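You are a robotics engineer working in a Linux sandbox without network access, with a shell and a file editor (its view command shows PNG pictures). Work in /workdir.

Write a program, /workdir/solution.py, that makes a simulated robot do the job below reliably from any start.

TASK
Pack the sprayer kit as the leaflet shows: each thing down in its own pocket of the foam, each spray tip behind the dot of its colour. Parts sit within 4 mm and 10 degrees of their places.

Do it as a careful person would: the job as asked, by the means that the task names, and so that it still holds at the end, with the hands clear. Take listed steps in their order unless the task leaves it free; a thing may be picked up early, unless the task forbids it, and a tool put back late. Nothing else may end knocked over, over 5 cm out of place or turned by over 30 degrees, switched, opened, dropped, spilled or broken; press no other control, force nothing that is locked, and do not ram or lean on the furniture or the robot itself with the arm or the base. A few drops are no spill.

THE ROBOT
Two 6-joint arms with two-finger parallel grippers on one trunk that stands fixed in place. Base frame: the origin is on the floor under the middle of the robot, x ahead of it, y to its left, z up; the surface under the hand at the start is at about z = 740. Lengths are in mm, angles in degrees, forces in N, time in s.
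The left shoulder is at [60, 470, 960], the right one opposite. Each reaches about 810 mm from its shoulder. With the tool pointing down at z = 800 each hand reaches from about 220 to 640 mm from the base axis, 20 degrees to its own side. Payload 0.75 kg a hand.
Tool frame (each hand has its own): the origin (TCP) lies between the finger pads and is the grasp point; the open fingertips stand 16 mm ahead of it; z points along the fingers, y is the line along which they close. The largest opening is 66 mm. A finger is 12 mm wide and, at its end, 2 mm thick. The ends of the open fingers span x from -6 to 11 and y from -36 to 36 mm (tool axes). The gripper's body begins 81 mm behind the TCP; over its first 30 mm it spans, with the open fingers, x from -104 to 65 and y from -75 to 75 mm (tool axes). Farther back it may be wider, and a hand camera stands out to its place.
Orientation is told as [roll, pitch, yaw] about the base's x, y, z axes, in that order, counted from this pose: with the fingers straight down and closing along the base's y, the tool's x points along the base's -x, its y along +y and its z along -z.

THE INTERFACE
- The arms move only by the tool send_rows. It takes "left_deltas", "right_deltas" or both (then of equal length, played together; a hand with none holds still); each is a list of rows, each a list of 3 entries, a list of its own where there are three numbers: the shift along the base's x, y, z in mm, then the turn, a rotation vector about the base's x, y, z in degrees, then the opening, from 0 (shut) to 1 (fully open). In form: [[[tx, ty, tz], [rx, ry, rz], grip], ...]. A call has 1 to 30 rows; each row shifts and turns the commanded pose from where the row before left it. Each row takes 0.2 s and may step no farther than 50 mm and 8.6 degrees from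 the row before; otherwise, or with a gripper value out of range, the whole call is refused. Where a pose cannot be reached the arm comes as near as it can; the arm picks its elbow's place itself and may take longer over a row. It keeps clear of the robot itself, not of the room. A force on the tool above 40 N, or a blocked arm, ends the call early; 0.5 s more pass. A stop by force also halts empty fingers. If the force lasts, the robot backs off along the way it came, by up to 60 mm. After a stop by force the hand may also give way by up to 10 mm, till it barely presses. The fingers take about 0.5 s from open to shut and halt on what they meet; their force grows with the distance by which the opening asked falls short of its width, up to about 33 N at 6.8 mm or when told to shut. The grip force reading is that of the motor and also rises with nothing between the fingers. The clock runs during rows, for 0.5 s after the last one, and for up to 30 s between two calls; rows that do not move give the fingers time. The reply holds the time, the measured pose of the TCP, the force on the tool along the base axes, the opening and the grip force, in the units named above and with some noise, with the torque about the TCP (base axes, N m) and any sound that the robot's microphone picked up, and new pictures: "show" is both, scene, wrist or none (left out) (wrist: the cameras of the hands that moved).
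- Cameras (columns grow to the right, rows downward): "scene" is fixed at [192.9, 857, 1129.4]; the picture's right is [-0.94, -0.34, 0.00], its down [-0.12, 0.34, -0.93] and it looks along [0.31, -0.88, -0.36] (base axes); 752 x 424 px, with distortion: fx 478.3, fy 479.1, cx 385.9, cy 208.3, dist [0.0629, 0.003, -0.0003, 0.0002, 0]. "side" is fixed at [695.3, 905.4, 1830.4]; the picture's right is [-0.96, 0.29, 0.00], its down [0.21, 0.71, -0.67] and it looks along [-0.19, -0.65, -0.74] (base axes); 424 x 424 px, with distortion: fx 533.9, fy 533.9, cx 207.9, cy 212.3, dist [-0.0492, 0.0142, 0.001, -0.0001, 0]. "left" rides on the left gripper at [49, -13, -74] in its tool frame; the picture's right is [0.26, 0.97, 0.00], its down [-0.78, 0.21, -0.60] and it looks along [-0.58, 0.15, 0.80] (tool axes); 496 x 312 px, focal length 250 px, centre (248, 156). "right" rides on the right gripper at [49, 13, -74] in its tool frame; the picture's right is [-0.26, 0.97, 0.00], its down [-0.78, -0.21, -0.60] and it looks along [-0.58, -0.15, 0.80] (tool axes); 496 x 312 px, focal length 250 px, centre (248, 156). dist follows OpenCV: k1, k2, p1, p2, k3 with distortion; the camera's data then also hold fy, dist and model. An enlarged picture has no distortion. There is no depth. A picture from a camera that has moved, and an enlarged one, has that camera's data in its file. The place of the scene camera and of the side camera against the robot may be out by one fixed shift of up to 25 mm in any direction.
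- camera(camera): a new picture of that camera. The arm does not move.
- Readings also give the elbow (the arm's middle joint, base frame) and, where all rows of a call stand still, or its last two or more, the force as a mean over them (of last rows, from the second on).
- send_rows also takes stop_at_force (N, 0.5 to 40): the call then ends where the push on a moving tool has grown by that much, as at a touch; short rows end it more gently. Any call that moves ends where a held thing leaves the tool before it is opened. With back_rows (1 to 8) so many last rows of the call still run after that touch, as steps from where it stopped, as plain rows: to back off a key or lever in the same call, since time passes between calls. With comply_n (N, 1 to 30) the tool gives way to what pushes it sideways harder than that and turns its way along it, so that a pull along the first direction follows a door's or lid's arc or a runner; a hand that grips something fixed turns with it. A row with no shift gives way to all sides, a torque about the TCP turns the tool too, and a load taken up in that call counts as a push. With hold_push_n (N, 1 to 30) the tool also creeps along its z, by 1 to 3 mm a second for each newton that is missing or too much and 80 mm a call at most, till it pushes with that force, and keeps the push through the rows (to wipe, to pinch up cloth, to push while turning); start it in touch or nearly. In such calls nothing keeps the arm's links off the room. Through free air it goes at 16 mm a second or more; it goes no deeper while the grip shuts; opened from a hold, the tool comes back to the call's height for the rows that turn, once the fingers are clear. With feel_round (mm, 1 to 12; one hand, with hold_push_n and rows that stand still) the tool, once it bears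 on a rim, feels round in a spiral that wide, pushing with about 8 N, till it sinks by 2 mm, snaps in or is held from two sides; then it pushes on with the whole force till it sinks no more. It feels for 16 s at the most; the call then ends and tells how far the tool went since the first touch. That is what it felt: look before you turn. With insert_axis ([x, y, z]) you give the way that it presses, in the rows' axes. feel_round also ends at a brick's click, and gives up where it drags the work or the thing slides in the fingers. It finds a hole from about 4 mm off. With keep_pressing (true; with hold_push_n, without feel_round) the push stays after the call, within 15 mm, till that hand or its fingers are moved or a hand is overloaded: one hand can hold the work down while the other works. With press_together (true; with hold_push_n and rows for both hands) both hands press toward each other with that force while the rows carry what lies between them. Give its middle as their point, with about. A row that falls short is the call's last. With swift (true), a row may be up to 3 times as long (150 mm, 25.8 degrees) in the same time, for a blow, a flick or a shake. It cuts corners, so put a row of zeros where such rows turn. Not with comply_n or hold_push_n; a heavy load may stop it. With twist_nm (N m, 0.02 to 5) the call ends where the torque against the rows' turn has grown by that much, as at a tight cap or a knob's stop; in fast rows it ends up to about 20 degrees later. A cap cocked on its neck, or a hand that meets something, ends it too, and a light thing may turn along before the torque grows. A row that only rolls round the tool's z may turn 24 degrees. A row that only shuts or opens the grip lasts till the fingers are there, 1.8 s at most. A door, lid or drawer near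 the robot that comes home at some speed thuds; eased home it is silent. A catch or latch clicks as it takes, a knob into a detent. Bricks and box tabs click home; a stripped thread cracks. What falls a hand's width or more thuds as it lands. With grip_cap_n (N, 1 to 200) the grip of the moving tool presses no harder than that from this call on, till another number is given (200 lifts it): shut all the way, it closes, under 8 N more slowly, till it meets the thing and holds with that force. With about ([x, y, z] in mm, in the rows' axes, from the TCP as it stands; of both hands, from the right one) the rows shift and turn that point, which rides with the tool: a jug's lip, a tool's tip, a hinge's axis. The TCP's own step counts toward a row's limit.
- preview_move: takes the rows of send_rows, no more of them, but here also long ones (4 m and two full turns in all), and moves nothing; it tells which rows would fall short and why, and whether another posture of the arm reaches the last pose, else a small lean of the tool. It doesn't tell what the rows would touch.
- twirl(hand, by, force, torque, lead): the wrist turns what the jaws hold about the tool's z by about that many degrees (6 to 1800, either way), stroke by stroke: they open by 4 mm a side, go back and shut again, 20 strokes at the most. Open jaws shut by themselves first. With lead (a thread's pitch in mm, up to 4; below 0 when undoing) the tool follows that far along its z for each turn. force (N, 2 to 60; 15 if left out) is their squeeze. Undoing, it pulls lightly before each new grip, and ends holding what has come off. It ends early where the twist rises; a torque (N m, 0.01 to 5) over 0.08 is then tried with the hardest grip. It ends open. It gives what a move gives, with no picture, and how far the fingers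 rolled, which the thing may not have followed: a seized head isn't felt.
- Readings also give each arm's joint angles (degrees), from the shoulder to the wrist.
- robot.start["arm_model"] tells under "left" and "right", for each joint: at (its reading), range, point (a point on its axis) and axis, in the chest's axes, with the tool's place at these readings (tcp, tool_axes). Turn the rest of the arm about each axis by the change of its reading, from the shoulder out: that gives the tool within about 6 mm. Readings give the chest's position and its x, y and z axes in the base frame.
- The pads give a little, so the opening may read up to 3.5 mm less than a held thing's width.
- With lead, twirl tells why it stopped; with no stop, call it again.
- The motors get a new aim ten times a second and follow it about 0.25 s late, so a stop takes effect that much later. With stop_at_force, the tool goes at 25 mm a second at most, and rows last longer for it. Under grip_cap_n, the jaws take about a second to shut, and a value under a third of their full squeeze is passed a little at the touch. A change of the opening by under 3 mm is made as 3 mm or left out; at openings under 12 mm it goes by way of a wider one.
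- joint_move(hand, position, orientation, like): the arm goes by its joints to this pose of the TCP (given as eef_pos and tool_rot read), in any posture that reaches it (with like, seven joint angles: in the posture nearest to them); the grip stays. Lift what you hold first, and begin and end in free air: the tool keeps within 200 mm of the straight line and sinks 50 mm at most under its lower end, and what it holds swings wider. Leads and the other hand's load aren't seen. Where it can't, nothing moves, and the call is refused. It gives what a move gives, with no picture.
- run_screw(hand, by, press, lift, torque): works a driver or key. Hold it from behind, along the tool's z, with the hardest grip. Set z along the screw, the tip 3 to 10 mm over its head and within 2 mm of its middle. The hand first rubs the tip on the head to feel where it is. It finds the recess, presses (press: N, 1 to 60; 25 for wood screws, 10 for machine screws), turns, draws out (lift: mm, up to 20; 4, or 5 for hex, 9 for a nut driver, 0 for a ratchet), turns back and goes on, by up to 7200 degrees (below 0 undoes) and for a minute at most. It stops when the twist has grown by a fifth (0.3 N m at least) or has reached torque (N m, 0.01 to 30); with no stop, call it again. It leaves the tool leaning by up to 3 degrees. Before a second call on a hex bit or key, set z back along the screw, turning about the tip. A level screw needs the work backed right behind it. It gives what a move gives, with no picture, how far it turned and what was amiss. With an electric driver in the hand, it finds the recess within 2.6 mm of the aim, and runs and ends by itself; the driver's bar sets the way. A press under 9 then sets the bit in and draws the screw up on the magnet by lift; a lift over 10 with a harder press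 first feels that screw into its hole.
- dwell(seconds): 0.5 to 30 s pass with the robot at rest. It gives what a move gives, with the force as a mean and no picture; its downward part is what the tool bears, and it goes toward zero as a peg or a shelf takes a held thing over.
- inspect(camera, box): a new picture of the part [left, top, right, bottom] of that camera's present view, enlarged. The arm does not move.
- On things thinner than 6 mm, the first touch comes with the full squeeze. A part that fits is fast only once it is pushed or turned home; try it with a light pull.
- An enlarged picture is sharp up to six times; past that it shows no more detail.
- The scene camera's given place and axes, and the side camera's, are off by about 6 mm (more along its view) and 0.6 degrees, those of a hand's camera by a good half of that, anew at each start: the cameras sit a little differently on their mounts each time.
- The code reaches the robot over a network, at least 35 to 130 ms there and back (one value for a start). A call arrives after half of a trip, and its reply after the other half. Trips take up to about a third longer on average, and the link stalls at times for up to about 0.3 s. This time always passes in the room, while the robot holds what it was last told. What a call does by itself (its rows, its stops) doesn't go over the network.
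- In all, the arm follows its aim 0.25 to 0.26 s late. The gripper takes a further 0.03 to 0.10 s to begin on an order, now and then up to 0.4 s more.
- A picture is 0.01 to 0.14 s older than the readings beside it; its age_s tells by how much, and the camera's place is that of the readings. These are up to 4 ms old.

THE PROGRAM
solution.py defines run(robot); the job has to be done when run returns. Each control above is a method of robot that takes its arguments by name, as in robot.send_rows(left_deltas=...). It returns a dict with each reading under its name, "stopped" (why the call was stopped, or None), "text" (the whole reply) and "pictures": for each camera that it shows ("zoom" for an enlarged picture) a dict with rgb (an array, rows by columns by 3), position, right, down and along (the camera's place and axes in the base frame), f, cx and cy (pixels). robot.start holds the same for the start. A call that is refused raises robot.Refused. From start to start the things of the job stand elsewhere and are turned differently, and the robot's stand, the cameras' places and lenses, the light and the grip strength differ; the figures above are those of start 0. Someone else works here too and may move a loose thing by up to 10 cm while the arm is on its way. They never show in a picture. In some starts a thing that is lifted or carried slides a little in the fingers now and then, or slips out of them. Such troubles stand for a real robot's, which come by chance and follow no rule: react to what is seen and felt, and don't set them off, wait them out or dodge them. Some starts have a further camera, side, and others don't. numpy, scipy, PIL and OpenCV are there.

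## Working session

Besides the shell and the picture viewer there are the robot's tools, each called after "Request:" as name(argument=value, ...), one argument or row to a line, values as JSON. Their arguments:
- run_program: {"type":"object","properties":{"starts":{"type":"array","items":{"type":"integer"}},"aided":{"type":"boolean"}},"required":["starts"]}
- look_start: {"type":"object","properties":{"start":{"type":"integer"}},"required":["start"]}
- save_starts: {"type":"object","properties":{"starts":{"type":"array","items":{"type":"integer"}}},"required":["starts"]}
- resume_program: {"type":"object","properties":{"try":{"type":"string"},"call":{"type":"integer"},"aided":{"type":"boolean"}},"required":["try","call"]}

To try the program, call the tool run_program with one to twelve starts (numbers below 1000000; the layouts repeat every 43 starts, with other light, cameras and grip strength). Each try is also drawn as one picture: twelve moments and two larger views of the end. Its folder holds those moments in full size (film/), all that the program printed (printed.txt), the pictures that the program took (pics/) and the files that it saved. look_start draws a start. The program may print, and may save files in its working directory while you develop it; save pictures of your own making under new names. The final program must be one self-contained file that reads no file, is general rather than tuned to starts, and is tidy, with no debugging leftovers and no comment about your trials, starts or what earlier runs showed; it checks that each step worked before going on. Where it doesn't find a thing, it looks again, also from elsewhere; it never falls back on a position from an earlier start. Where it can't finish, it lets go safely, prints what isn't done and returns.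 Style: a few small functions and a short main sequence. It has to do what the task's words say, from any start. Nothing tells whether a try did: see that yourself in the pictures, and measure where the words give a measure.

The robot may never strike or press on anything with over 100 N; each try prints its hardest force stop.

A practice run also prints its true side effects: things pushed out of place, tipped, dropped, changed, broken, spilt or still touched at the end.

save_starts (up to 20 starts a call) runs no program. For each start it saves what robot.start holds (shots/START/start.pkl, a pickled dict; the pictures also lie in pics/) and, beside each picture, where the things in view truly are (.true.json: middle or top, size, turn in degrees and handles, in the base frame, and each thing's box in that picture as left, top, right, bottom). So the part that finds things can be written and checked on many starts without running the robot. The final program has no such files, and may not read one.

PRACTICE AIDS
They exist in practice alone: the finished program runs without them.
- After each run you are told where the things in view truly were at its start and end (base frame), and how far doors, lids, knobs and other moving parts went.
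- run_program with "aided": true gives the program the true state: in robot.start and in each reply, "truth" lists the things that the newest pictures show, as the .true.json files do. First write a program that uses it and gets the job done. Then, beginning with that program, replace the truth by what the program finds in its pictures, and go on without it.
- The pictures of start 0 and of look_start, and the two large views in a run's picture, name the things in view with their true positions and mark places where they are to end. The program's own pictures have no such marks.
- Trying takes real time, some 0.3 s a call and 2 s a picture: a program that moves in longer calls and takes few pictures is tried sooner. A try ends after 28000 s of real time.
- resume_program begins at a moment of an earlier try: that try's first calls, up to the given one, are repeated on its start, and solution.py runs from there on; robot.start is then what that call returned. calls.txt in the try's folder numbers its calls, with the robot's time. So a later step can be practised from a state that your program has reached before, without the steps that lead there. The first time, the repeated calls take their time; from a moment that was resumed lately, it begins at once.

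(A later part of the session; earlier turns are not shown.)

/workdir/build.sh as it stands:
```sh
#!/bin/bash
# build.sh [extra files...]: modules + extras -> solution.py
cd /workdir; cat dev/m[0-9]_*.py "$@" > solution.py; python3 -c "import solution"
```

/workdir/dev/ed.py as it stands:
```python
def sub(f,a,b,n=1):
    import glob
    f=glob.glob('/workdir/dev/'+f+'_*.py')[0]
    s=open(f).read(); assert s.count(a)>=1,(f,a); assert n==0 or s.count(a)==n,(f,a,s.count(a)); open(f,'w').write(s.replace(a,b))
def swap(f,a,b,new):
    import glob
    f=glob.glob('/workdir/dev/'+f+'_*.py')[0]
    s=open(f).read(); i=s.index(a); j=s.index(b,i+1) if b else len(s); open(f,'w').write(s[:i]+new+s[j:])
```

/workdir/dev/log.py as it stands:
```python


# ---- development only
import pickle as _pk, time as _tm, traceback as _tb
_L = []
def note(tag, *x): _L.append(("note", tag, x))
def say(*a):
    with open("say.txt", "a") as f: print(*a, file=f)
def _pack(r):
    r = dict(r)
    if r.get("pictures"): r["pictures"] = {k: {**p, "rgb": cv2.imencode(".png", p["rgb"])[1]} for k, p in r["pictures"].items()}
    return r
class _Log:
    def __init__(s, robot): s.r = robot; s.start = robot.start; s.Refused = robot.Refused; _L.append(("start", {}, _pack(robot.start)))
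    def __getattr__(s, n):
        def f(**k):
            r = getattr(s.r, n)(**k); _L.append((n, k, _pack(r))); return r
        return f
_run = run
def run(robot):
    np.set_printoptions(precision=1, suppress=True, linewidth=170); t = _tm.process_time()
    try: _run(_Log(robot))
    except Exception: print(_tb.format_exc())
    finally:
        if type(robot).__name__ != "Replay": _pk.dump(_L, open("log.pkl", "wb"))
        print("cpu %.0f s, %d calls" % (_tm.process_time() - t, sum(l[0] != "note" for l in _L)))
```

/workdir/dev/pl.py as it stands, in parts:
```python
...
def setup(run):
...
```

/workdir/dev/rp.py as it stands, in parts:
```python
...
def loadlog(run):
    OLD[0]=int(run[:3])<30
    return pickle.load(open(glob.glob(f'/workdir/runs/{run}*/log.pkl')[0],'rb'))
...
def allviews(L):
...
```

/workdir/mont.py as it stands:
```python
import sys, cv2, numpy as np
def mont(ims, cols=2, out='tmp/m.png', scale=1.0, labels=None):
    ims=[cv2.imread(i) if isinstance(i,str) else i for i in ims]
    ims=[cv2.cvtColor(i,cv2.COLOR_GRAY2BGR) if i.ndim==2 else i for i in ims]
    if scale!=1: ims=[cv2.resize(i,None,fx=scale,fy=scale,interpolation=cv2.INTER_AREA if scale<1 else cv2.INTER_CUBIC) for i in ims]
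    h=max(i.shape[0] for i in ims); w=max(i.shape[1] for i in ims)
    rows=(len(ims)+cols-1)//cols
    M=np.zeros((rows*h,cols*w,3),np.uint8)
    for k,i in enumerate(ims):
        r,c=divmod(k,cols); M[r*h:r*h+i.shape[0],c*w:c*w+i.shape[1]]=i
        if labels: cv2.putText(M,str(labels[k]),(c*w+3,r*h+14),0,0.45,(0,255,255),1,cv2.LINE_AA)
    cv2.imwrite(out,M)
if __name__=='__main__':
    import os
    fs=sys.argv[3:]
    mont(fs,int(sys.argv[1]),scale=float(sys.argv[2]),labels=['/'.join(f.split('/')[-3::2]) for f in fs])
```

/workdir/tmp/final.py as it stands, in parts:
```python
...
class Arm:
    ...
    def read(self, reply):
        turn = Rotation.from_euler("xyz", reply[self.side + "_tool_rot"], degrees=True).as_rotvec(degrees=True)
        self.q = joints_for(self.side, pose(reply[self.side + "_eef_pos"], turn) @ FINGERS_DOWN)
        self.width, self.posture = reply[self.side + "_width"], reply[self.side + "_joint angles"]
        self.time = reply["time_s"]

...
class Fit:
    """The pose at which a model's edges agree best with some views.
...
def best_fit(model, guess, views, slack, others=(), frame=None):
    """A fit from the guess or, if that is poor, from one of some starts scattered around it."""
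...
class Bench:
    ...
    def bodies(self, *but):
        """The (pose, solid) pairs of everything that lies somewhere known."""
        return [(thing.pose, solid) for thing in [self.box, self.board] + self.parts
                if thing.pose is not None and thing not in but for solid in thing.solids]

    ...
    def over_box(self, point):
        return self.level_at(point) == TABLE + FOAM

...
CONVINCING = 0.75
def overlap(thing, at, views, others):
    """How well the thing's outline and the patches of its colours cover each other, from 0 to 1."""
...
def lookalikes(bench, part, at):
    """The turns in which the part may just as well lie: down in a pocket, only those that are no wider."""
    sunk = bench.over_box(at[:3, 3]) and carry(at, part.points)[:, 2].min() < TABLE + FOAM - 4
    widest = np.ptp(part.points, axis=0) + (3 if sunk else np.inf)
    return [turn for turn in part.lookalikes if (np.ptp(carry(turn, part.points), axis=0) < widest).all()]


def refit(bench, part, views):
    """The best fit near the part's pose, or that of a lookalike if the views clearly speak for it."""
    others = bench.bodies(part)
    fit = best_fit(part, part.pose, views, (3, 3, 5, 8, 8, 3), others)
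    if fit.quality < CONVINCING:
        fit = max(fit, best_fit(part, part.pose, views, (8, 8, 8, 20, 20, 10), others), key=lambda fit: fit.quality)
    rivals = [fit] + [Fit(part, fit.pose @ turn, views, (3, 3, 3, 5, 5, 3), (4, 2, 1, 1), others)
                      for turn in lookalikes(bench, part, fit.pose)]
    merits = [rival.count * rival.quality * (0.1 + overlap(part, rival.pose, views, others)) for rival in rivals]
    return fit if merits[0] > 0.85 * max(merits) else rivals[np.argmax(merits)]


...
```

```bash
cd /workdir; cat dev/m6_bench.py dev/m8_plan.py
```

```text
# ---------------------------------------------------------------- looking over the table

class Bench:
    """The arms and all that is known about the things on the table.

    clutter is the height of whatever has no model: walls, the leaflet, cartons. It starts out cautious."""

    def __init__(self, robot):
        self.robot, self.arms = robot, [Arm(robot, side) for side in SHOULDER]
        self.box, self.board, self.parts = kit_box(), board(), []
        near = (abs(table_cells(10)) <= [740, 560]).all(2)
        self.clutter, self.bare = np.where(near, TABLE + 280, WALL), np.zeros_like(near)
        self.dice, self.box_lost, self.box_home = np.random.default_rng(0), False, None

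    def bodies(self, *but):
        """The (pose, solid) pairs of everything that lies somewhere known."""
        return [(thing.pose, solid) for thing in [self.box, self.board] + self.parts
                if thing.pose is not None and thing not in but for solid in thing.solids]

    def terrain(self, *but):
        return Terrain(self.clutter, self.bodies(*but))

    def level_at(self, point):
        """The height of what a part lies on here."""
        for thing, top in ((self.board, 8), (self.box, FOAM)):
            if thing.pose is not None and (abs(carry(inv(thing.pose), [point])[0]) < thing.points.max(0))[:2].all():
                return TABLE + top
        return TABLE

    def on_table(self, points):
        cells = ((points[:, :2] - CORNER) / 10).round().clip(0, np.array(self.bare.shape) - 1)
        return self.bare[tuple(cells.astype(int).T)].all()

    def over_box(self, point):
        return self.level_at(point) == TABLE + FOAM

    def may_hold(self, thing, flat):
        """The cells in which a thing can lie: flat on the table, or else in the box or where it was lost."""
        cells = np.pad(table_cells(10), ((0, 0), (0, 0), (0, 1)))
        inside = (abs(carry(inv(self.box.pose), cells)) < self.box.points.max(0))[..., :2].all(2)
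        if not flat:
            return inside | (norm((cells - thing.last_place)[..., :2], axis=2) < 130)
        near_table = cv2.dilate(self.bare.astype(np.uint8), np.ones((7, 7))) > 0
        in_reach = np.min([norm((cells - shoulder)[..., :2], axis=2) for shoulder in SHOULDER.values()], 0) < 720
        low = cv2.erode(self.clutter, np.ones((2 * int(thing.radius / 10) + 5,) * 2)) < TABLE + 80
        return ~inside & near_table & in_reach & low

    def contents(self):
        return [part for part in self.parts if part.pose is not None and self.over_box(part.place)]

    def move_box(self, to):
        """Note that the box, and what lies in it, has moved over the table to this pose."""
        to = raised(levelled(to), TABLE - to[2, 3])
        for part in self.contents():
            part.pose = to @ inv(self.box.pose) @ part.pose
        self.box.pose = to


def snap(arm):
    return View(arm, arm.robot.camera(camera=arm.side)["pictures"][arm.side])


def park_pose(arm):
    return pose((280, 0.9 * SHOULDER[arm.side][1], 1090)) @ FINGERS_DOWN


def take_turn(bench, arm):
    """Get the other arm out of this one's way."""
    for other in bench.arms:
        if other is not arm and norm((other.tool - park_pose(other))[:3, 3]) > 80:
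            travel(other, park_pose(other), bench.terrain())


def glance(arm, tool, terrain):
    """A picture from this pose, or from as far as the arm gets toward it."""
    try:
        travel(arm, tool, terrain)
    except Trouble as trouble:
        print(trouble)
    return snap(arm)


def look_around(bench, arm, target, distance, count):
    """Pictures of a place: the first from as nearly above as is convenient, the others from other sides."""
    take_turn(bench, arm)
    terrain = bench.terrain()
    tools, costs = viewpoints(arm, target, distance, terrain)
    eyes, apart, views = (tools @ arm.lens)[:, :3, 3], np.full(len(tools), distance), []
    for _ in range(count):
        best = (costs + 0.03 * np.nan_to_num(abs(arm.joints(tools) - arm.q).max(1)) - 25 * apart / distance).argmin()
        apart = np.minimum(apart, norm(eyes - eyes[best], axis=1))
        views.append(glance(arm, tools[best], terrain))
    return views


def look_with_either(bench, target, distance, count):
    """The same, by the arm that has the wider choice of places to look from, counting in the way there."""
    def effort(arm):
        costs = viewpoints(arm, target, distance, bench.terrain())[1]
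        return np.minimum(costs, 30).mean() + norm(arm.tool[:3, 3] - target) / 80

    return look_around(bench, min(bench.arms, key=effort), target, distance, count)


def survey(bench, distance):
    """Overlapping pictures of all that the arms can reach."""
    route = [(x, y) for x, ys in ((250, (590, 420, 250, 80)), (620, (80, 250, 420, 590)), (440, (590, 420, 250, 60)))
             for y in ys]
    return [look_around(bench, arm, (x, y * np.sign(SHOULDER[arm.side][1]), TABLE), distance, 1)[0]
            for arm in bench.arms for x, y in route]


def map_clutter(bench, views):
    """Lower the clutter to the lowest line of sight that ends on the table, on a known thing or on a carton's lid."""
    heights, free = TABLE + np.arange(5, 300, 10), False
    for view in views:
        ground = view.painted("table") | view.covered(bench.bodies(), 9)
        ground, lids = (cv2.morphologyEx((mask & view.unblocked()).astype(np.uint8), cv2.MORPH_OPEN, np.ones((5, 5)))
                        for mask in (ground, ground | view.painted("blue")))
        free = free | np.dstack([view.overhead(lids if z > CARTON_TOP else ground, 10, z) > 0.9 for z in heights])
    top = np.where(free.any(2), heights[free.argmax(2)], WALL)
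    before_table = ~np.maximum.accumulate(bench.bare, 0) & bench.bare.any(0)
    top = cv2.dilate(np.where((top < TABLE + 80) | before_table, TABLE, top), np.ones((3, 3)))
    bench.clutter = np.minimum(bench.clutter, top)


def map_table(bench, views):
    """Mark the cells that lie safely on the table's top."""
    votes = sum(view.overhead(np.dstack([view.painted("table"), view.unblocked()]), 10, TABLE) for view in views)
    green = votes[..., 0] > np.maximum(1.8, 0.8 * votes[..., 1])
    _, labels, sizes, _ = cv2.connectedComponentsWithStats(cv2.erode(green.astype(np.uint8), np.ones((3, 3))))
    large = np.isin(labels, np.nonzero(sizes[:, cv2.CC_STAT_AREA] > 40)[0]) & (labels > 0)
    outline = cv2.convexHull(cv2.findNonZero(large.astype(np.uint8)))
    bench.bare = cv2.fillConvexPoly(np.zeros(green.shape, np.uint8), outline, 1) > 0


def footprint(points, size, n, grow=0.0):
    """The outline of these points from above, filled in on a grid of 2 n + 1 cells."""
    mask = np.zeros((2 * n + 1, 2 * n + 1), np.float32)
    grown = (points[:, None, 1::-1] + ring(grow, 0, n=8)[:, :2]).reshape(-1, 2)
    cv2.fillConvexPoly(mask, cv2.convexHull(((grown / size + n) * 16).astype(np.int32)), 1, shift=4)
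    return mask


def shade(colour, height):
    """What a colour is told by at this height: of a grey thing, only the lit side stands out from the foam."""
    return "pale" if colour == "grey" and height > TABLE + 30 else colour


def scan(thing, views, known, where, level=TABLE):
    """The poses, in these cells and on this level, at which the thing's colours stand out most: three for each rest."""
    size = max(2.5, thing.radius / 20)
    cells, n = table_cells(size), int((thing.radius + 12) / size) + 4
    clear = [view.unblocked(known) for view in views]

    @functools.cache
    def evidence(colour, height):
        colour = shade(colour, level + height)
        sums = sum(view.overhead(np.dstack([view.painted(colour) & ok, ok]), size, level + height)
                   for view, ok in zip(views, clear))
        return sums[..., 0] / (sums[..., 1] + 0.3)

    def score(lie):
        shapes = [carry(lie, solid.points) for solid in thing.coloured]
        inner, outer = (np.max([footprint(p, size, n, grow) for p in shapes], 0) for grow in (5, 5 + 3 * size))
        around, insides = (outer - inner) / (outer - inner).sum(), {}
        for solid, points in zip(thing.coloured, shapes):
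            key = solid.colour, round(float(points[:, 2].mean()) / 8) * 8
            insides[key] = np.maximum(insides.get(key, 0), footprint(points, size, n))
        return np.mean([cv2.filter2D(evidence(*key), -1, inside / inside.sum() - around)
                        for key, inside in insides.items()], 0)

    for rest in thing.rests:
        lies = [spin(yaw) @ rest for yaw in np.arange(0, 360, 90 * size / thing.radius)]
        scores = np.array([score(lie) for lie in lies])
        best = scores.max(0) + cv2.resize(2.0 * where, cells.shape[1::-1])
        for _ in range(3):
            at = np.unravel_index(best.argmax(), best.shape)
            yield pose((*cells[at], level)) @ lies[scores[:, at[0], at[1]].argmax()]
            best[norm(cells - cells[at], axis=2) < 0.7 * thing.radius] = -1


# ---------------------------------------------------------------- the box, and calibration on it

def calibrate(bench, sightings):
    """Find the arms' errors and the box's pose that explain all (view, fit) pairs."""
    spread = np.r_[([4] * 6 + [4, 4, 8] + [0.5] * 3 + [2.5] * 3 + [0.5] * 2) * 2, 100, 100, 20]
    floor = np.diag(np.square([0.25] * 3 + [0.08] * 3))
    weights = [inv(np.linalg.cholesky(fit.doubt[:6, :6] + floor)) for _, fit in sightings]
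    start = bench.box.pose

    def misfit(x):
        for arm, errors in zip(bench.arms, x[:-3].reshape(2, -1)):
            arm.set_errors(errors)
        bench.box.pose = start @ pose((x[-3], x[-2], 0), (0, 0, x[-1]))
        errors = np.array([inv(bench.box.pose) @ view.camera @ fit.from_camera for view, fit in sightings])
        errors = np.c_[errors[:, :3, 3], turn_of(errors)]
        return np.array([w @ error for w, error in zip(weights, errors)])

    x, trust = np.zeros(len(spread)), np.ones((len(sightings), 1))
    for _ in range(4):
        x = least_squares(lambda x: np.r_[(misfit(x) * trust).ravel(), x / spread], x, x_scale=spread, max_nfev=4).x
        trust = 1 / np.hypot(1, norm(misfit(x), axis=1, keepdims=True) / 5)
    return misfit(x)


def sight_box(bench, view, guess):
    """A good fit of the box around a guess that may be some centimetres out, or None."""
    inside = [(guess @ inv(bench.box.pose) @ part.pose, solid) for part in bench.contents() for solid in part.solids]
    for start in sorted(grid(*[range(-30, 31, 15)] * 2, *[[0]] * 4).reshape(-1, 6), key=norm):
        fit = Fit(bench.box, guess, [view], (30, 30, 30, 5, 5, 6), (12, 8, 5, 3, 2), inside, guess, start)
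        if fit.quality > 0.8 and fit.count > 150:
            fit.from_camera = inv(view.camera) @ fit.pose
            return fit
    return None


def by_sight(thing, at, views, others=()):
    """The views in the order of how well they would show the thing at this pose."""
    return sorted(views, key=lambda view: -len(visible_edges(thing, at, view, others)[0])
                  / norm((view.camera - at)[:3, 3]))


def find_box(bench, views):
    """Give the box the pose that these views show; tells whether they do."""
    last_known = [] if bench.box.pose is None else [bench.box.pose]
    for rough in itertools.chain(last_known, scan(bench.box, views, ROBOT, bench.clutter < WALL)):
        for guess, view in itertools.product((rough, rough @ spin(180)), by_sight(bench.box, rough, views)[:4]):
            fit = sight_box(bench, view, guess)
            if fit:
                bench.move_box(fit.pose)
                return True
    return False


def add_sightings(bench, views, sightings):
    for view in views:
        fit = sight_box(bench, view, bench.box.pose)
        if fit:
            sightings.append((view, fit))
            calibrate(bench, sightings)


def study_box(bench, arm):
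    """Pictures of the box from postures that differ as much as they can."""
    take_turn(bench, arm)
    terrain = bench.terrain()
    options = [viewpoints(arm, carry(bench.box.pose, [(x, 0, FOAM)])[0], distance, terrain)
               for x in (-70, 0, 70) for distance in (190, 270)]
    tools, costs = map(np.concatenate, zip(*options))
    joints = arm.joints(tools[costs < costs.min() + 14])
    apart = np.full(len(joints), 1e3)
    for _ in range(8):
        q = joints[apart.argmax()]
        apart = np.minimum(apart, norm((joints - q) * [2, 1.5, 1, 1, 1, 0.5], axis=1))
        yield glance(arm, arm.tool_at(q), terrain)


def box_as_seen(bench, view):
    """The box's pose as the arm that took this picture has it in this posture. Follows the box when it slides."""
    load = view.arm.load
    others = bench.bodies(bench.box) + [(view.tool @ load.held, solid) for solid in (load.solids if load else ())]
    frame = pose(view.tool[:3, 3], turn_of(bench.box.pose))
    fit = Fit(bench.box, bench.box.pose, [view], (3, 3, 0.2, 0.2, 0.2, 0.7), (6, 4, 2, 1), others, frame)
    say("  box  q %.2f n %d" % (fit.quality, fit.count), fit.change)  # DEV
    note("box", fit.pose, bench.box.pose, [p.pose for p in bench.parts], load and (load.name, load.held))  # DEV
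    if fit.quality > 0.65 and fit.count > 30 and abs(fit.change[2]) < 1.5:
        bench.move_box(fit.pose)
        return fit.pose
    if fit.quality < 0.5 and fit.seen > 100:
        bench.box_lost = True
        raise Trouble("the box is not where it was")
    return bench.box.pose

# ---------------------------------------------------------------- planning a carry

LIFT = 85.0
GRASP_ROOM, RELEASE_ROOM = 12.0, 6.0
DETOUR, HOPELESS = 40.0, 300.0


class Holds:
    """What it costs to hold a thing at a pose, by arm, grip and twin."""

    def __init__(self, arms, thing, at, grips=None):
        self.arms, self.grips, self.poses = arms, grips or thing.grips, at @ thing.twins
        self.tools = self.poses @ np.array([grip.tool for grip in self.grips])[:, None]
        lean, skew = tilt(self.tools @ FINGERS_DOWN), self.tools[..., 2, 1]
        unease = (lean / 28) ** 2 + 1000 * (lean > 62) + 100 * skew ** 2 + [[grip.cost / 2] for grip in self.grips]
        self.costs = np.array([arm.strain(self.tools) + arm.strain(raised(self.tools, LIFT)) / 2 + unease
                               for arm in arms])

    def among(self, terrain, room, height=0.0):
        """Add the cost of coming near other things with the fingers this much wider than the thing."""
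        i, j = np.nonzero(self.costs.min(0) < HOPELESS)
        widths = np.array([grip.width for grip in self.grips])
        self.costs[:, i, j] += terrain.cost(raised(self.tools[i, j], height), widths[i] + room)
        return self

    def to(self, other):
        """The cost of a carry from here to there, by arm and grip."""
        return self.costs.min(2) + other.costs.min(2)


def holds_where_it_lies(bench, thing, *gone):
    return Holds(bench.arms, thing, thing.pose).among(bench.terrain(thing, *gone), GRASP_ROOM)


def holds_at_seat(bench, arms, part, grips=None):
    """The more steeply the camera looks down on a part, the more exactly it can be set in."""
    holds = Holds(arms, part, bench.box.pose @ part.seat, grips).among(bench.terrain(part), RELEASE_ROOM, 5)
    holds.costs += [(np.degrees(np.arccos(holds.tools[..., 2, :3] @ unit(arm.lens[:3, 3]))) / 12) ** 2 for arm in arms]
    return holds


class Carry:
    """The best arm and grip between two Holds; start is the first pose, turned to suit the grip."""

    def __init__(self, first, last):
        costs = first.to(last)
        a, g = np.unravel_index(costs.argmin(), costs.shape)
        self.arm, self.grip, self.cost = first.arms[a], first.grips[g], costs[a, g]
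        self.start = first.poses[first.costs[a, g].argmin()]


def firm_ground(bench, terrain):
    """Which of the terrain's cells can bear a part: bare table, foam, and the flat tops of packed bottles."""
    top = terrain.layers[..., 0]
    firm = cv2.resize(bench.bare.astype(np.uint8), top.shape[::-1], interpolation=cv2.INTER_NEAREST) & (top <= TABLE)
    patches = [(bench.box, rectangle(-172, 172, -127, 127, 0), 1)] + [(bench.box, pocket, 0) for pocket in pockets()]
    patches += [(part, rectangle(-17, 17, -44, 26, 0), 1) for part in bench.parts
                if part.name == "bottle" and seated(bench, part)]
    for thing, outline, value in patches:
        cv2.fillPoly(firm, [terrain.index(carry(thing.pose, outline))[:, ::-1].astype(np.int32)], value)
    return firm > 0


def resting_places(bench, part, terrain):
    """Random poses in which the part would rest safely, clear of all else; most of them within reach of both arms."""
    firm = firm_ground(bench, terrain)
    cells = table_cells(terrain.CELL)[firm]
    farthest = np.max([norm(cells - shoulder[:2], axis=1) for shoulder in SHOULDER.values()], 0)
    chance = np.where(farthest < 730, 1, 0.03)
    for x, y in bench.dice.choice(cells, 6000, p=chance / chance.sum()):
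        rest = part.rests[bench.dice.integers(len(part.rests)) * bench.dice.integers(2)]
        at = pose((x, y, 0)) @ spin(bench.dice.uniform(0, 360)) @ rest
        under = carry(at, part.skin)
        cell = tuple(terrain.index(under).T)
        level = terrain.layers[cell][:, 0].max()
        borne = under[firm[cell] & (terrain.layers[cell][:, 0] > level - 1), :2].astype(np.float32)
        if len(borne) > 5 and bench.on_table(under) and terrain.layers[cell][:, 1].max() < level + 1:
            margin = cv2.pointPolygonTest(cv2.convexHull(borne), carry(at, [part.middle])[0, :2], True)
            if margin > 0.3 * np.ptp(part.points, axis=0).min():
                yield raised(at, level)


def hazard(part, stop, terrain):
    """A cost for leaving a part other than upright on the table, or close to other things or to the robot."""
    nearest, _, lowest = carry(stop, part.points).min(0)
    crowding = terrain.depth(carry(stop, part.skin))[2] - 10
    return tilt(stop) / 3 + 2 * DETOUR * (lowest > TABLE + 10) + crowding / 2 + max(DECK[0] + 90 - nearest, 0) / 2


class Zone:
    """A convex stretch of the table that is to be clear of loose parts."""

    def __init__(self, points, margin):
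        self.sides = ConvexHull(points[:, :2]).equations - [0, 0, margin]

    def takes_in(self, part, at, margin=0.0):
        return (carry(at, part.skin)[:, :2] @ self.sides[:, :2].T + self.sides[:, 2]).max(1).min() < margin

    def occupants(self, bench):
        return [part for part in bench.parts
                if part.pose is not None and self.takes_in(part, part.pose) and not seated(bench, part)]


def surroundings(part):
    return Zone(carry(part.pose, part.points), 90)


def lane(bench, shift):
    """Where the box passes if it is slid this far."""
    corners = carry(bench.box.pose, bench.box.points)
    return Zone(np.vstack([corners, corners + shift]), 4)


def in_lane(bench, shift):
    return [part for part in lane(bench, shift).occupants(bench) if not bench.over_box(part.place)]


def route(bench, part, bound=np.inf, out_of=None):
    """The next carry of this part: to its seat or, if that is awkward or a zone is to be left, to a stop.

    Gives the cost of the whole way, the carry, and the stop or None. Stops that cost over bound are not sought."""
    terrain, here, seat = bench.terrain(part), holds_where_it_lies(bench, part), holds_at_seat(bench, bench.arms, part)
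    way, choice = Carry(here, seat), None
    best = way.cost if way.cost < HOPELESS and not out_of else np.inf

    def by_way_of(stop):
        onward = min(stop.to(seat).min(), HOPELESS) * (0.2 if out_of else 1)
        return here.to(stop).min() + onward + DETOUR + hazard(part, stop.poses[0], terrain)

    if out_of or DETOUR + here.costs.min() + seat.costs.min() < min(best, bound, 2 * HOPELESS):
        places = (at for at in resting_places(bench, part, terrain) if not (out_of and out_of.takes_in(part, at, 25)))
        places = itertools.islice(places, 1200 // int(len(part.twins) ** 0.5))
        for stop in sorted((Holds(bench.arms, part, at) for at in places), key=by_way_of)[:150]:
            if by_way_of(stop) < best and by_way_of(stop.among(terrain, GRASP_ROOM)) < best:
                best, way, choice = by_way_of(stop), Carry(here, stop), stop.poses[0]
    return best, way, choice


def in_the_way(bench, part):
    """The loose neighbour, if there is one, that makes this part so hard to grip that it is worth setting aside."""
    seat = holds_at_seat(bench, bench.arms, part)

    def effort(other):
        here = holds_where_it_lies(bench, part, other)
        cost = min(here.to(seat).min(), here.costs.min() + 2 * DETOUR + min(seat.costs.min(), HOPELESS))
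        return cost + (DETOUR + holds_where_it_lies(bench, other).costs.min() if other else 0)

    return min([None] + [other for other in surroundings(part).occupants(bench) if other is not part], key=effort)


def destination(bench, arm, regrip=False):
    """Where the load is to go: as planned, unless it has shifted too much for that or has to be gripped anew."""
    part, terrain = arm.load, bench.terrain()
    grips = [Grip(inv(part.held), part.width)]

    def holds_at(stop):
        if stop is None:
            return holds_at_seat(bench, [arm], part, grips)
        return Holds([arm], part, stop, grips).among(terrain, RELEASE_ROOM)

    if regrip or holds_at(part.stop).costs.min() >= HOPELESS:
        part.stop = min(itertools.islice(resting_places(bench, part, terrain), 300), default=part.stop,
                        key=lambda stop: holds_at(stop).costs.min() + hazard(part, stop, terrain))
    holds = holds_at(part.stop)
    return holds.poses[holds.costs.argmin()]


def room_for_box(bench, shift, terrain):
    """Whether the box can slide this far and stay on the table without touching anything."""
    swept = np.vstack([carry(pose(share * shift) @ bench.box.pose, bench.box.skin) for share in (0.25, 0.5, 0.75, 1)])
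    swept = swept[(abs(carry(inv(bench.box.pose), swept)) > bench.box.points.max(0) + 1)[:, :2].any(1)]
    footing = carry(pose(shift) @ bench.box.pose, rectangle(-100, 100, -80, 80, 0))
    return terrain.depth(swept)[1] < 1 and bench.on_table(footing)


def helpful_shift(bench, part, best):
    """How far to slide the box, if that, with clearing its lane, makes this part's way cheaper than best."""
    terrain, choice = bench.terrain(bench.box, *bench.parts), np.zeros(3)
    poses = {thing: thing.pose for thing in [bench.box] + bench.parts}

    def effort(shift):
        return DETOUR * (1.5 + 2 * len(in_lane(bench, shift))) + 0.3 * norm(shift)

    for shift in sorted(np.vstack([ring(length, 0, n=12) for length in (40, 80, 120, 160)]), key=effort):
        cost = effort(shift)
        if cost < best and room_for_box(bench, shift, terrain):
            for other in set(in_lane(bench, shift)) - {part}:
                other.pose = None
            bench.move_box(pose(shift) @ bench.box.pose)
            cost += route(bench, part, best - cost)[0]
            for thing, at in poses.items():
                thing.pose = at
            if cost < best:
                best, choice = cost, shift
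    return choice
```

```bash
cd /workdir; python - <<'E'
exec(open('dev/ed.py').read())
sub('m7',"(0.1 + overlap(part, rival.pose, views, others))","(0.1 + overlap(part, rival.pose, views, ()))")
E
./build.sh dev/log.py; cat dev/pl.py | head -40; cat dev/rp.py | head -60; grep -h -B0 "rivals" runs/040_*/say.txt runs/039_*/say.txt | head -5
```

```text
exec(open('/workdir/dev/rp.py').read())
def setup(run):
    L=loadlog(run); b=Bench(Replay(L))
    for l in L:
        if l[0]=='note' and l[1]=='cal':
            for a,o in zip(b.arms,l[2][0]): a.offsets,a.lens,a.foot=o
            b.box.pose=l[2][1]
        if l[0]=='note' and l[1]=='found': f=l[2]; break
    b.parts=[sprayer(),bottle(-12),bottle(50),hank(),battery(),brush(),adaptor(),cup(),funnel(),tip('grey',154),tip('green',124),tip('red',94),spare_filter(105),spare_filter(145)]
    for t,p in zip([b.board]+b.parts,f[0]): t.pose=p
    b.clutter,b.bare=f[1:]
    return b
def remap(run):
    b=setup(run); b2,V=first24(loadlog(run)); near=(abs(table_cells(10))<=[740,560]).all(2); b.clutter=np.where(near,TABLE+280,WALL)
    map_table(b,V); map_clutter(b,V); return b
def plan(b):
    t0=time.process_time(); out=[]
    for p in b.parts:
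        o=p.name.split()[-1][:5]+':'
        if p.pose is None: out.append(o+'LOST'); continue
        for k in range(9):
            cost,c,p.stop=route(b,p)
            nb=in_the_way(b,p); zone=surroundings(p)
            if not nb:
                sh=helpful_shift(b,p,cost)
                if sh.any():
                    if in_lane(b,sh): nb,zone=in_lane(b,sh)[0],lane(b,sh); o+='LANE%s'%sh[:2].round()
                    else: o+='DRAG%s '%sh[:2].round(); b.move_box(pose(sh)@b.box.pose); continue
            if nb:
                c2,w,st=route(b,nb,out_of=zone); o+='(%.0f)ASIDE %s %.0f/%.0f '%(cost,nb.name,w.cost,c2)
                if st is None: o+='NOSTOP'; break
                nb.pose=st; continue
            if c.cost>=HOPELESS: o+='FAIL'; break
            o+='%s%.0f/%.0f '%(c.arm.side[0],c.cost,tilt(c.start@c.grip.tool@FINGERS_DOWN))
            if p.stop is None: break
            p.pose=p.stop; o+="@%.0f,%.0f "%(carry(p.pose,p.points)[:,2].min()-TABLE,tilt(p.pose))
        else: o+='ENDLESS'
        p.pose=b.box.pose@p.seat
        if c.cost>25 or 'DRAG' in o or 'ASIDE' in o or o.count('/')>2: out.append(o)
    return ' '.join(out)+' cpu %.0f'%(time.process_time()-t0)
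"load logs; replay"
import sys,glob,pickle,cv2,numpy as np,os,time
sys.path.insert(0,'/workdir'); sys.path.insert(0,'/workdir/dev')
from mont import mont
np.set_printoptions(precision=2,suppress=True,linewidth=170)
for f in sorted(glob.glob('/workdir/dev/m[0-9]_*.py')): exec(compile(open(f).read(),f,'exec'))
def note(*a): pass
def say(*a): pass
def unpack(r):
    if isinstance(r,dict) and r.get('pictures'): r={**r,'pictures':{k:{**p,'rgb':cv2.imdecode(p['rgb'],1)} for k,p in r['pictures'].items()}}
    return r
OLD=[False]
def loadlog(run):
    OLD[0]=int(run[:3])<30
    return pickle.load(open(glob.glob(f'/workdir/runs/{run}*/log.pkl')[0],'rb'))
class Replay:
    replay=True
    class Refused(Exception): pass
    def __init__(s,L): s.start=unpack(L[0][2]); s.C=[l for l in L[1:] if l[0]!='note']; s.i=0
    def __getattr__(s,n):
        def f(**k):
            m,kk,r=s.C[s.i]; s.i+=1
            assert m==n,(s.i,m,n)
            return unpack(r)
        return f
def allviews(L):
    "bench with the final calibration, and every picture as (index in log, last note, View)"
    b=Bench(Replay(L)); arms={a.side:a for a in b.arms}; V=[]; tag=None
    for i,(n,k,r) in enumerate(L[1:],1):
        if n=='note':
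            tag=(k,r)
            if k=='cal':
                for a,o in zip(b.arms,r[0]): a.offsets,a.lens,a.foot=o
                b.box.pose=r[1]
        elif n in('camera','inspect'):
            p=unpack(r)['pictures']; v=View(arms[k['camera']],p.get('zoom') or p[k['camera']]); v.tag=tag; v.i=i; V.append(v)
            if OLD[0]: v.q=joints_for(v.arm.side,camera_pose(p.get('zoom') or p[k['camera']])@inv(v.arm.mount))
        elif 'left_width' in r or 'right_width' in r:
            for a in b.arms:
                if a.side+'_width' in r: a.read(r)
    return b,V
def bgr(v): return v.rgb[...,::-1].clip(0,255).astype(np.uint8).copy()
def draw(model,at,v,others=(),im=None,col=(255,0,255)):
    im=bgr(v) if im is None else im; pts,_,_=visible_edges(model,at,v,others)
    for q in v.project(carry(inv(v.camera)@at,pts)): cv2.circle(im,tuple((q*16).astype(int)),12,col,-1,cv2.LINE_AA,4)
    return im
def allparts(): return {p.name:p for p in [sprayer(),bottle(-12),hank(),battery(),brush(),adaptor(),cup(),funnel(),tip('grey',154),tip('green',124),tip('red',94),spare_filter(105)]}
def tagged(L,V,tag):
    "(view, note payload) for notes that follow their picture"
    out=[]
    for i,l in enumerate(L):
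        if l[0]=='note' and l[1]==tag: out.append(([v for v in V if v.i<i][-1],l[2]))
    return out
def crop(im,v,at,part,half=70,size=300):
    c=v.project(carry(inv(v.camera)@at,[part.middle]))[0]; k=size/2/half
    return cv2.warpAffine(im,np.array([[k,0,size/2-k*c[0]],[0,k,size/2-k*c[1]]]),(size,size),flags=cv2.INTER_CUBIC),lambda q:(q-c)*k+size/2
def show(v,part,at,half=70,size=300,box=None,text='',others=()):
    im,f=crop(cv2.convertScaleAbs(bgr(v),alpha=1.3),v,at,part,half,size)
    for m,a,col,o in [(part,at,(255,0,255),others)]+([(kit_box(),box,(0,255,255),[(at,s) for s in part.solids])] if box is not None else []):
        pts=visible_edges(m,a,v,o)[0]
  rivals [23. 23.]
--
  rivals [26. 22.]
--
  rivals [7. 0. 0. 0.]
```

```bash
cd /workdir; cat > tmp/c7.py <<'E'
exec(open('/workdir/dev/pl.py').read())
for run in sys.argv[1:]:
  L=loadlog(run); b=setup(run); b2,V=allviews(L); b.arms=b2.arms
  F=[(i,l[2]) for i,l in enumerate(L) if l[0]=='note' and l[1]=='check']
  out=[]
  for i,f in F:
    t=[p for p in b.parts if p.name==f[0]][0]
    if not t.lookalikes: continue
    views=[v for v in V if v.i<i][-len(f[3]):]
    for v,o in zip(views,f[3]): v.offset=o
    for p,at in zip(b.parts,f[4]): p.pose=at
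    b.box.pose=f[5]; others=b.bodies(t)
    fit = best_fit(t, t.pose, views, (3, 3, 5, 8, 8, 3), others)
    if fit.quality < CONVINCING:
        fit = max(fit, best_fit(t, t.pose, views, (8, 8, 8, 20, 20, 10), others), key=lambda fit: fit.quality)
    R=[fit] + [Fit(t, fit.pose @ turn, views, (3, 3, 3, 5, 5, 3), (4, 2, 1, 1), others) for turn in lookalikes(b, t, fit.pose)]
    if len(R)<2: continue
    mo=[r.count*r.quality*(0.1+overlap(t,r.pose,views,others)) for r in R]
    mn=[r.count*r.quality*(0.1+overlap(t,r.pose,views,())) for r in R]
    ro,rn=mo[0]/max(max(mo[1:]),1e-3),mn[0]/max(max(mn[1:]),1e-3)
    if min(ro,rn)<1.3: out.append('%s%s %.2f>%.2f'%(t.name,'*' if b.over_box(t.place) else '',ro,rn))
  print(run,'; '.join(out),flush=True)
E
python tmp/c7.py $(cd runs; ls -d 040_start* 039_start*) 2>&1 | tail -20
```

```text
039_start230 battery* 0.99>1.42; battery* 1.00>1.41; battery* 1.01>1.48; brush* 1.18>1.29; brush* 1.07>1.85; cup* 0.98>1.70; battery* 1.01>1.48; brush* 1.11>1.96
039_start231 battery* 1.01>1.51; brush* 1.03>1.70; battery* 1.01>1.47
039_start273 battery* 1.04>1.52; battery* 1.05>1.49; battery* 0.88>1.30; brush* 1.25>1.38; brush* 0.89>1.52; brush 1.27>1.27; brush 1.15>1.14; red tip* 0.96>0.84; red tip* 1.14>1.20; battery* 1.00>1.48; brush 1.21>1.21; brush* 0.81>1.42; brush* 1.15>2.00
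039_start274 battery* 1.20>1.79; brush* 1.24>2.15; brush* 1.18>2.02; brush* 1.11>1.92; brush* 1.29>2.25; battery* 0.80>1.13; battery* 1.09>1.61
040_start269 battery* 0.99>1.48; brush* 1.19>2.06; battery* 0.97>1.46; brush* 1.18>2.07
040_start273 battery* 1.03>1.50; battery* 1.30>1.84; brush* 1.16>2.00
040_start274 battery* 1.00>1.47; brush* 1.16>1.99; battery* 0.99>1.46; brush* 1.22>2.26
040_start279 battery* 1.07>1.59; brush* 1.04>1.81; battery* 0.78>1.15; battery* 0.85>1.26; brush* 0.84>1.47; brush* 0.75>1.28; brush 0.38>0.38; brush* 1.14>1.93
040_start316 battery* 0.98>1.43; adaptor 1.23>1.24; battery* 0.97>1.42
040_start317 battery* 0.99>1.44; brush* 1.21>2.06; battery* 0.69>1.02; battery* 1.00>1.45; brush* 1.12>1.92
```

Request:
run_program(
  starts=[26,27,28,29,30],
)

```text
start 26: the program ran to its end; ended at 1542 s after 842 calls; force stops 0; side effects: none; picture: runs/041_start26/film.png
truly, at the start (base frame, mm): kit box middle [371.0, -57.0, 772.0], turned -89.0 degrees; cordless sprayer middle [468.0, 255.0, 764.0], turned -90.0 degrees; refill bottle middle [437.0, 198.0, 762.0], turned -99.0 degrees; refill bottle middle [311.0, 241.0, 762.0], turned 161.0 degrees; cleaning brush middle [240.0, 212.0, 748.0], turned 91.0 degrees; spare battery middle [419.0, -500.0, 749.0], turned 21.0 degrees; banded cable hank middle [306.0, 368.0, 749.0], turned -178.0 degrees; small funnel middle [476.0, -401.0, 762.0], turned -179.0 degrees; dosing cup middle [540.0, -510.0, 761.0], turned 53.0 degrees; charging adaptor middle [573.0, -369.0, 761.0], turned -172.0 degrees; spray tip middle [485.0, -349.0, 755.0], turned -81.0 degrees; spray tip middle [317.0, -597.0, 755.0], turned -80.0 degrees; spray tip middle [498.0, -284.0, 755.0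], turned -116.0 degrees; spare filter middle [542.0, -321.0, 756.0], turned -107.0 degrees; spare filter middle [245.0, -530.0, 756.0], turned -126.0 degrees; leaflet middle [699.0, -5.0, 873.0], turned -93.0 degrees
truly, at the end (base frame, mm): kit box middle [370.0, -53.0, 772.0], turned -88.0 degrees; cordless sprayer middle [391.0, -2.0, 777.0], turned -88.0 degrees; refill bottle middle [343.0, -103.0, 777.0], turned -89.0 degrees; refill bottle middle [341.0, -42.0, 777.0], turned -88.0 degrees; cleaning brush middle [263.0, 55.0, 778.0], turned -88.0 degrees; spare battery middle [266.0, -47.0, 777.0], turned -88.0 degrees; banded cable hank middle [269.0, -140.0, 778.0], turned -88.0 degrees; small funnel middle [461.0, -176.0, 780.0], turned -165.0 degrees; dosing cup middle [402.0, -153.0, 778.0], turned 119.0 degrees; charging adaptor middle [401.0, -199.0, 778.0], turned 91.0 degrees; spray tip middle [355.0, -147.0, 780.0], turned 135.0 degrees; spray tip middle [355.0, -177.0, 780.0], turned -153.0 degrees; spray tip middle [356.0, -207.0, 780.0], turned -138.0 degrees; spare filter middle [311.0, -159.0, 780.0], turned -49.0 degrees; spare filter middle [311.0, -199.0, 780.0], turned -178.0 degrees; kitting board middle [278.0, -410.0, 746.0], turned -90.0 degrees
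the left arm was stopped: it cannot get there
Done: each part was seen to lie in its pocket.
cpu 177 s, 843 calls

start 27: the program ran to its end; ended at 1787 s after 982 calls; force stops 0; side effects: none; picture: runs/041_start27/film.png
truly, at the start (base frame, mm): kit box middle [543.0, -30.0, 772.0], turned -90.0 degrees; cordless sprayer middle [653.0, 307.0, 764.0], turned -91.0 degrees; refill bottle middle [494.0, 428.0, 762.0], turned -5.0 degrees; refill bottle middle [458.0, 198.0, 762.0], turned 100.0 degrees; cleaning brush middle [420.0, 311.0, 748.0], turned 174.0 degrees; spare battery middle [389.0, -465.0, 757.0], turned 111.0 degrees; banded cable hank middle [372.0, 396.0, 749.0], turned 41.0 degrees; small funnel middle [544.0, -395.0, 762.0], turned 123.0 degrees; dosing cup middle [577.0, -554.0, 761.0], turned -84.0 degrees; charging adaptor middle [686.0, -266.0, 761.0], turned 85.0 degrees; spray tip middle [671.0, -320.0, 755.0], turned 133.0 degrees; spray tip middle [696.0, -459.0, 755.0], turned 134.0 degrees; spray tip middle [484.0, -253.0, 755.0], turned -156.0 degrees; spare filter middle [401.0, -315.0, 764.0], turned -154.0 degrees; spare filter middle [556.0, -286.0, 756.0], turned -174.0 degrees; kitting board middle [434.0, -406.0, 746.0], turned -92.0 degrees
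truly, at the end (base frame, mm): kit box middle [539.0, -29.0, 772.0], turned -91.0 degrees; cordless sprayer middle [561.0, 21.0, 777.0], turned -91.0 degrees; refill bottle middle [509.0, -77.0, 777.0], turned -91.0 degrees; refill bottle middle [511.0, -17.0, 777.0], turned -91.0 degrees; cleaning brush middle [437.0, 83.0, 778.0], turned -91.0 degrees; spare battery middle [435.0, -19.0, 777.0], turned -91.0 degrees; banded cable hank middle [434.0, -111.0, 778.0], turned 89.0 degrees; small funnel middle [624.0, -154.0, 780.0], turned 129.0 degrees; dosing cup middle [566.0, -131.0, 778.0], turned 48.0 degrees; charging adaptor middle [564.0, -176.0, 778.0], turned 89.0 degrees; spray tip middle [518.0, -122.0, 780.0], turned -173.0 degrees; spray tip middle [518.0, -152.0, 780.0], turned -118.0 degrees; spray tip middle [518.0, -182.0, 780.0], turned 179.0 degrees; spare filter middle [474.0, -172.0, 780.0], turned 173.0 degrees; spare filter middle [475.0, -132.0, 780.0], turned -157.0 degrees; kitting board middle [434.0, -406.0, 746.0], turned -92.0 degrees
the cup is no longer held so that it can be set in
the cup does not go into its pocket
the filter needs a second look
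Done: each part was seen to lie in its pocket.
cpu 245 s, 983 calls

start 28: the program ran to its end; ended at 9226 s after 3434 calls; force stops 0; side effects: kit bottle a on the floor; kit bottle b on the floor; kit cable on the floor; picture: runs/041_start28/film.png
truly, at the start (base frame, mm): kit box middle [593.0, -30.0, 772.0], turned -90.0 degrees; cordless sprayer middle [659.0, 347.0, 764.0], turned -83.0 degrees; refill bottle middle [600.0, 285.0, 762.0], turned -69.0 degrees; refill bottle middle [453.0, 222.0, 762.0], turned -152.0 degrees; cleaning brush middle [502.0, 485.0, 748.0], turned -79.0 degrees; spare battery middle [637.0, -510.0, 749.0], turned -111.0 degrees; banded cable hank middle [428.0, 328.0, 749.0], turned -62.0 degrees; small funnel middle [718.0, -292.0, 762.0], turned -90.0 degrees; dosing cup middle [738.0, -360.0, 761.0], turned 160.0 degrees; charging adaptor middle [570.0, -486.0, 761.0], turned -131.0 degrees; spray tip middle [588.0, -323.0, 755.0], turned -108.0 degrees; spray tip middle [622.0, -407.0, 755.0], turned 54.0 degrees; spray tip middle [558.0, -247.0, 755.0], turned 125.0 degrees; spare filter middle [398.0, -303.0, 756.0], turned 57.0 degrees; spare filter middle [419.0, -142.0, 756.0], turned -164.0 degrees; kitting board middle [478.0, -360.0, 746.0], turned -90.0 degrees
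truly, at the end (base frame, mm): kit box middle [593.0, -29.0, 772.0], turned -89.0 degrees; cordless sprayer middle [614.0, 23.0, 777.0], turned -89.0 degrees; refill bottle middle [348.0, 154.0, 22.0], turned -175.0 degrees; refill bottle middle [380.0, 62.0, 22.0], turned -90.0 degrees; cleaning brush middle [487.0, 80.0, 778.0], turned -89.0 degrees; spare battery middle [489.0, -22.0, 777.0], turned -89.0 degrees; banded cable hank middle [313.0, 46.0, 9.0], turned -60.0 degrees; small funnel middle [682.0, -151.0, 780.0], turned -42.0 degrees; dosing cup middle [624.0, -130.0, 778.0], turned -161.0 degrees; charging adaptor middle [623.0, -175.0, 778.0], turned -89.0 degrees; spray tip middle [576.0, -123.0, 780.0], turned 15.0 degrees; spray tip middle [576.0, -153.0, 780.0], turned -20.0 degrees; spray tip middle [577.0, -183.0, 780.0], turned -3.0 degrees; spare filter middle [532.0, -134.0, 780.0], turned -169.0 degrees; spare filter middle [533.0, -174.0, 780.0], turned -56.0 degrees; kitting board middle [478.0, -360.0, 746.0], turned -90.0 degrees
the bottle does not lie as expected
the bottle is not to be seen
the bottle is not to be seen
the bottle is not to be seen
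the bottle is not to be seen
the bottle is not to be seen
the bottle is not to be seen
the bottle is not to be seen
the bottle is not to be seen
the bottle is not to be seen
the bottle is not to be seen
the bottle does not lie as expected
the bottle is not to be seen
the bottle is not to be seen
the bottle does not lie as expected
the bottle is not to be seen
the bottle is not to be seen
the bottle is not to be seen
the bottle is not to be seen
the cable hank does not lie as expected
the cable hank is not to be seen
the cable hank does not lie as expected
the cable hank is not to be seen
the cable hank is not to be seen
the cable hank is not to be seen
the cable hank is not to be seen
the cable hank is not to be seen
the battery does not go into its pocket
the battery does not go into its pocket
the bottle is not to be seen
the bottle is not to be seen
the bottle is not to be seen
the bottle is not to be seen
the bottle is not to be seen
the bottle is not to be seen
the bottle is not to be seen
the bottle is not to be seen
the bottle is not to be seen
the bottle is not to be seen
the bottle is not to be seen
the bottle is not to be seen
the bottle is not to be seen
the bottle is not to be seen
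the bottle is not to be seen
the bottle is not to be seen
the cable hank is not to be seen
the cable hank is not to be seen
the cable hank is not to be seen
Not done: not known to lie in its pocket: bottle, bottle, cable hank, battery, brush, adaptor, cup, funnel, grey tip, green tip, red tip, filter, filter
cpu 4622 s, 3435 calls

start 29: the program ran to its end; ended at 1800 s after 1018 calls; force stops 0; side effects: none; picture: runs/041_start29/film.png
truly, at the start (base frame, mm): kit box middle [491.0, -3.0, 772.0], turned 172.0 degrees; cordless sprayer middle [592.0, 399.0, 764.0], turned -94.0 degrees; refill bottle middle [381.0, 230.0, 762.0], turned 80.0 degrees; refill bottle middle [401.0, 306.0, 762.0], turned 96.0 degrees; cleaning brush middle [404.0, 384.0, 748.0], turned 13.0 degrees; spare battery middle [362.0, -217.0, 757.0], turned 135.0 degrees; banded cable hank middle [349.0, 457.0, 749.0], turned 151.0 degrees; small funnel middle [553.0, -424.0, 762.0], turned 92.0 degrees; dosing cup middle [421.0, -541.0, 761.0], turned -66.0 degrees; charging adaptor middle [619.0, -385.0, 761.0], turned -5.0 degrees; spray tip middle [630.0, -290.0, 755.0], turned 15.0 degrees; spray tip middle [498.0, -318.0, 755.0], turned 146.0 degrees; spray tip middle [498.0, -257.0, 755.0], turned 170.0 degrees; spare filter middle [314.0, -183.0, 749.0], turned -178.0 degrees; spare filter middle [486.0, -368.0, 756.0], turned -66.0 degrees; kitting board middle [364.0, -313.0, 746.0], turned -87.0 degrees
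truly, at the end (base frame, mm): kit box middle [490.0, -4.0, 772.0], turned 171.0 degrees; cordless sprayer middle [536.0, -32.0, 777.0], turned 171.0 degrees; refill bottle middle [444.0, 32.0, 777.0], turned 171.0 degrees; refill bottle middle [506.0, 23.0, 777.0], turned 172.0 degrees; cleaning brush middle [614.0, 83.0, 778.0], turned 171.0 degrees; spare battery middle [513.0, 98.0, 777.0], turned 172.0 degrees; banded cable hank middle [421.0, 110.0, 778.0], turned -9.0 degrees; small funnel middle [354.0, -71.0, 780.0], turned -115.0 degrees; dosing cup middle [385.0, -19.0, 778.0], turned 125.0 degrees; charging adaptor middle [340.0, -10.0, 778.0], turned 172.0 degrees; spray tip middle [400.0, 28.0, 780.0], turned -7.0 degrees; spray tip middle [371.0, 32.0, 780.0], turned 118.0 degrees; spray tip middle [341.0, 36.0, 780.0], turned -47.0 degrees; spare filter middle [357.0, 79.0, 780.0], turned -3.0 degrees; spare filter middle [397.0, 74.0, 780.0], turned 124.0 degrees; kitting board middle [364.0, -313.0, 746.0], turned -87.0 degrees
the right arm was stopped: it cannot get there
the filter is not where it was
Done: each part was seen to lie in its pocket.
cpu 238 s, 1019 calls

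start 30: the program ran to its end; ended at 1878 s after 1134 calls; force stops 0; side effects: none; picture: runs/041_start30/film.png
truly, at the start (base frame, mm): kit box middle [467.0, -84.0, 772.0], turned -97.0 degrees; cordless sprayer middle [568.0, 255.0, 764.0], turned -90.0 degrees; refill bottle middle [398.0, 170.0, 762.0], turned -111.0 degrees; refill bottle middle [438.0, 425.0, 762.0], turned -80.0 degrees; cleaning brush middle [354.0, 349.0, 748.0], turned -75.0 degrees; spare battery middle [315.0, -367.0, 756.0], turned -171.0 degrees; banded cable hank middle [423.0, 301.0, 749.0], turned 55.0 degrees; small funnel middle [581.0, -357.0, 762.0], turned 148.0 degrees; dosing cup middle [613.0, -445.0, 761.0], turned -75.0 degrees; charging adaptor middle [656.0, -351.0, 761.0], turned 64.0 degrees; spray tip middle [514.0, -414.0, 755.0], turned 92.0 degrees; spray tip middle [580.0, -526.0, 755.0], turned 175.0 degrees; spray tip middle [510.0, -378.0, 755.0], turned -100.0 degrees; spare filter middle [644.0, -565.0, 756.0], turned 53.0 degrees; spare filter middle [509.0, -471.0, 756.0], turned -86.0 degrees; kitting board middle [389.0, -444.0, 746.0], turned -78.0 degrees
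truly, at the end (base frame, mm): kit box middle [469.0, -86.0, 772.0], turned -97.0 degrees; cordless sprayer middle [497.0, -37.0, 777.0], turned -97.0 degrees; refill bottle middle [435.0, -131.0, 777.0], turned -97.0 degrees; refill bottle middle [443.0, -71.0, 777.0], turned -97.0 degrees; cleaning brush middle [379.0, 37.0, 778.0], turned -96.0 degrees; spare battery middle [367.0, -66.0, 777.0], turned -97.0 degrees; banded cable hank middle [356.0, -159.0, 778.0], turned -97.0 degrees; small funnel middle [540.0, -220.0, 780.0], turned 147.0 degrees; dosing cup middle [485.0, -191.0, 778.0], turned 35.0 degrees; charging adaptor middle [480.0, -235.0, 778.0], turned 83.0 degrees; spray tip middle [439.0, -177.0, 780.0], turned -136.0 degrees; spray tip middle [435.0, -207.0, 780.0], turned -147.0 degrees; spray tip middle [431.0, -237.0, 780.0], turned 105.0 degrees; spare filter middle [394.0, -182.0, 780.0], turned -177.0 degrees; spare filter middle [390.0, -222.0, 780.0], turned 61.0 degrees; kitting board middle [393.0, -449.0, 746.0], turned -77.0 degrees
the bottle is not where it was
the battery does not go into its pocket
the battery does not go into its pocket
Done: each part was seen to lie in its pocket.
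cpu 234 s, 1135 calls
```

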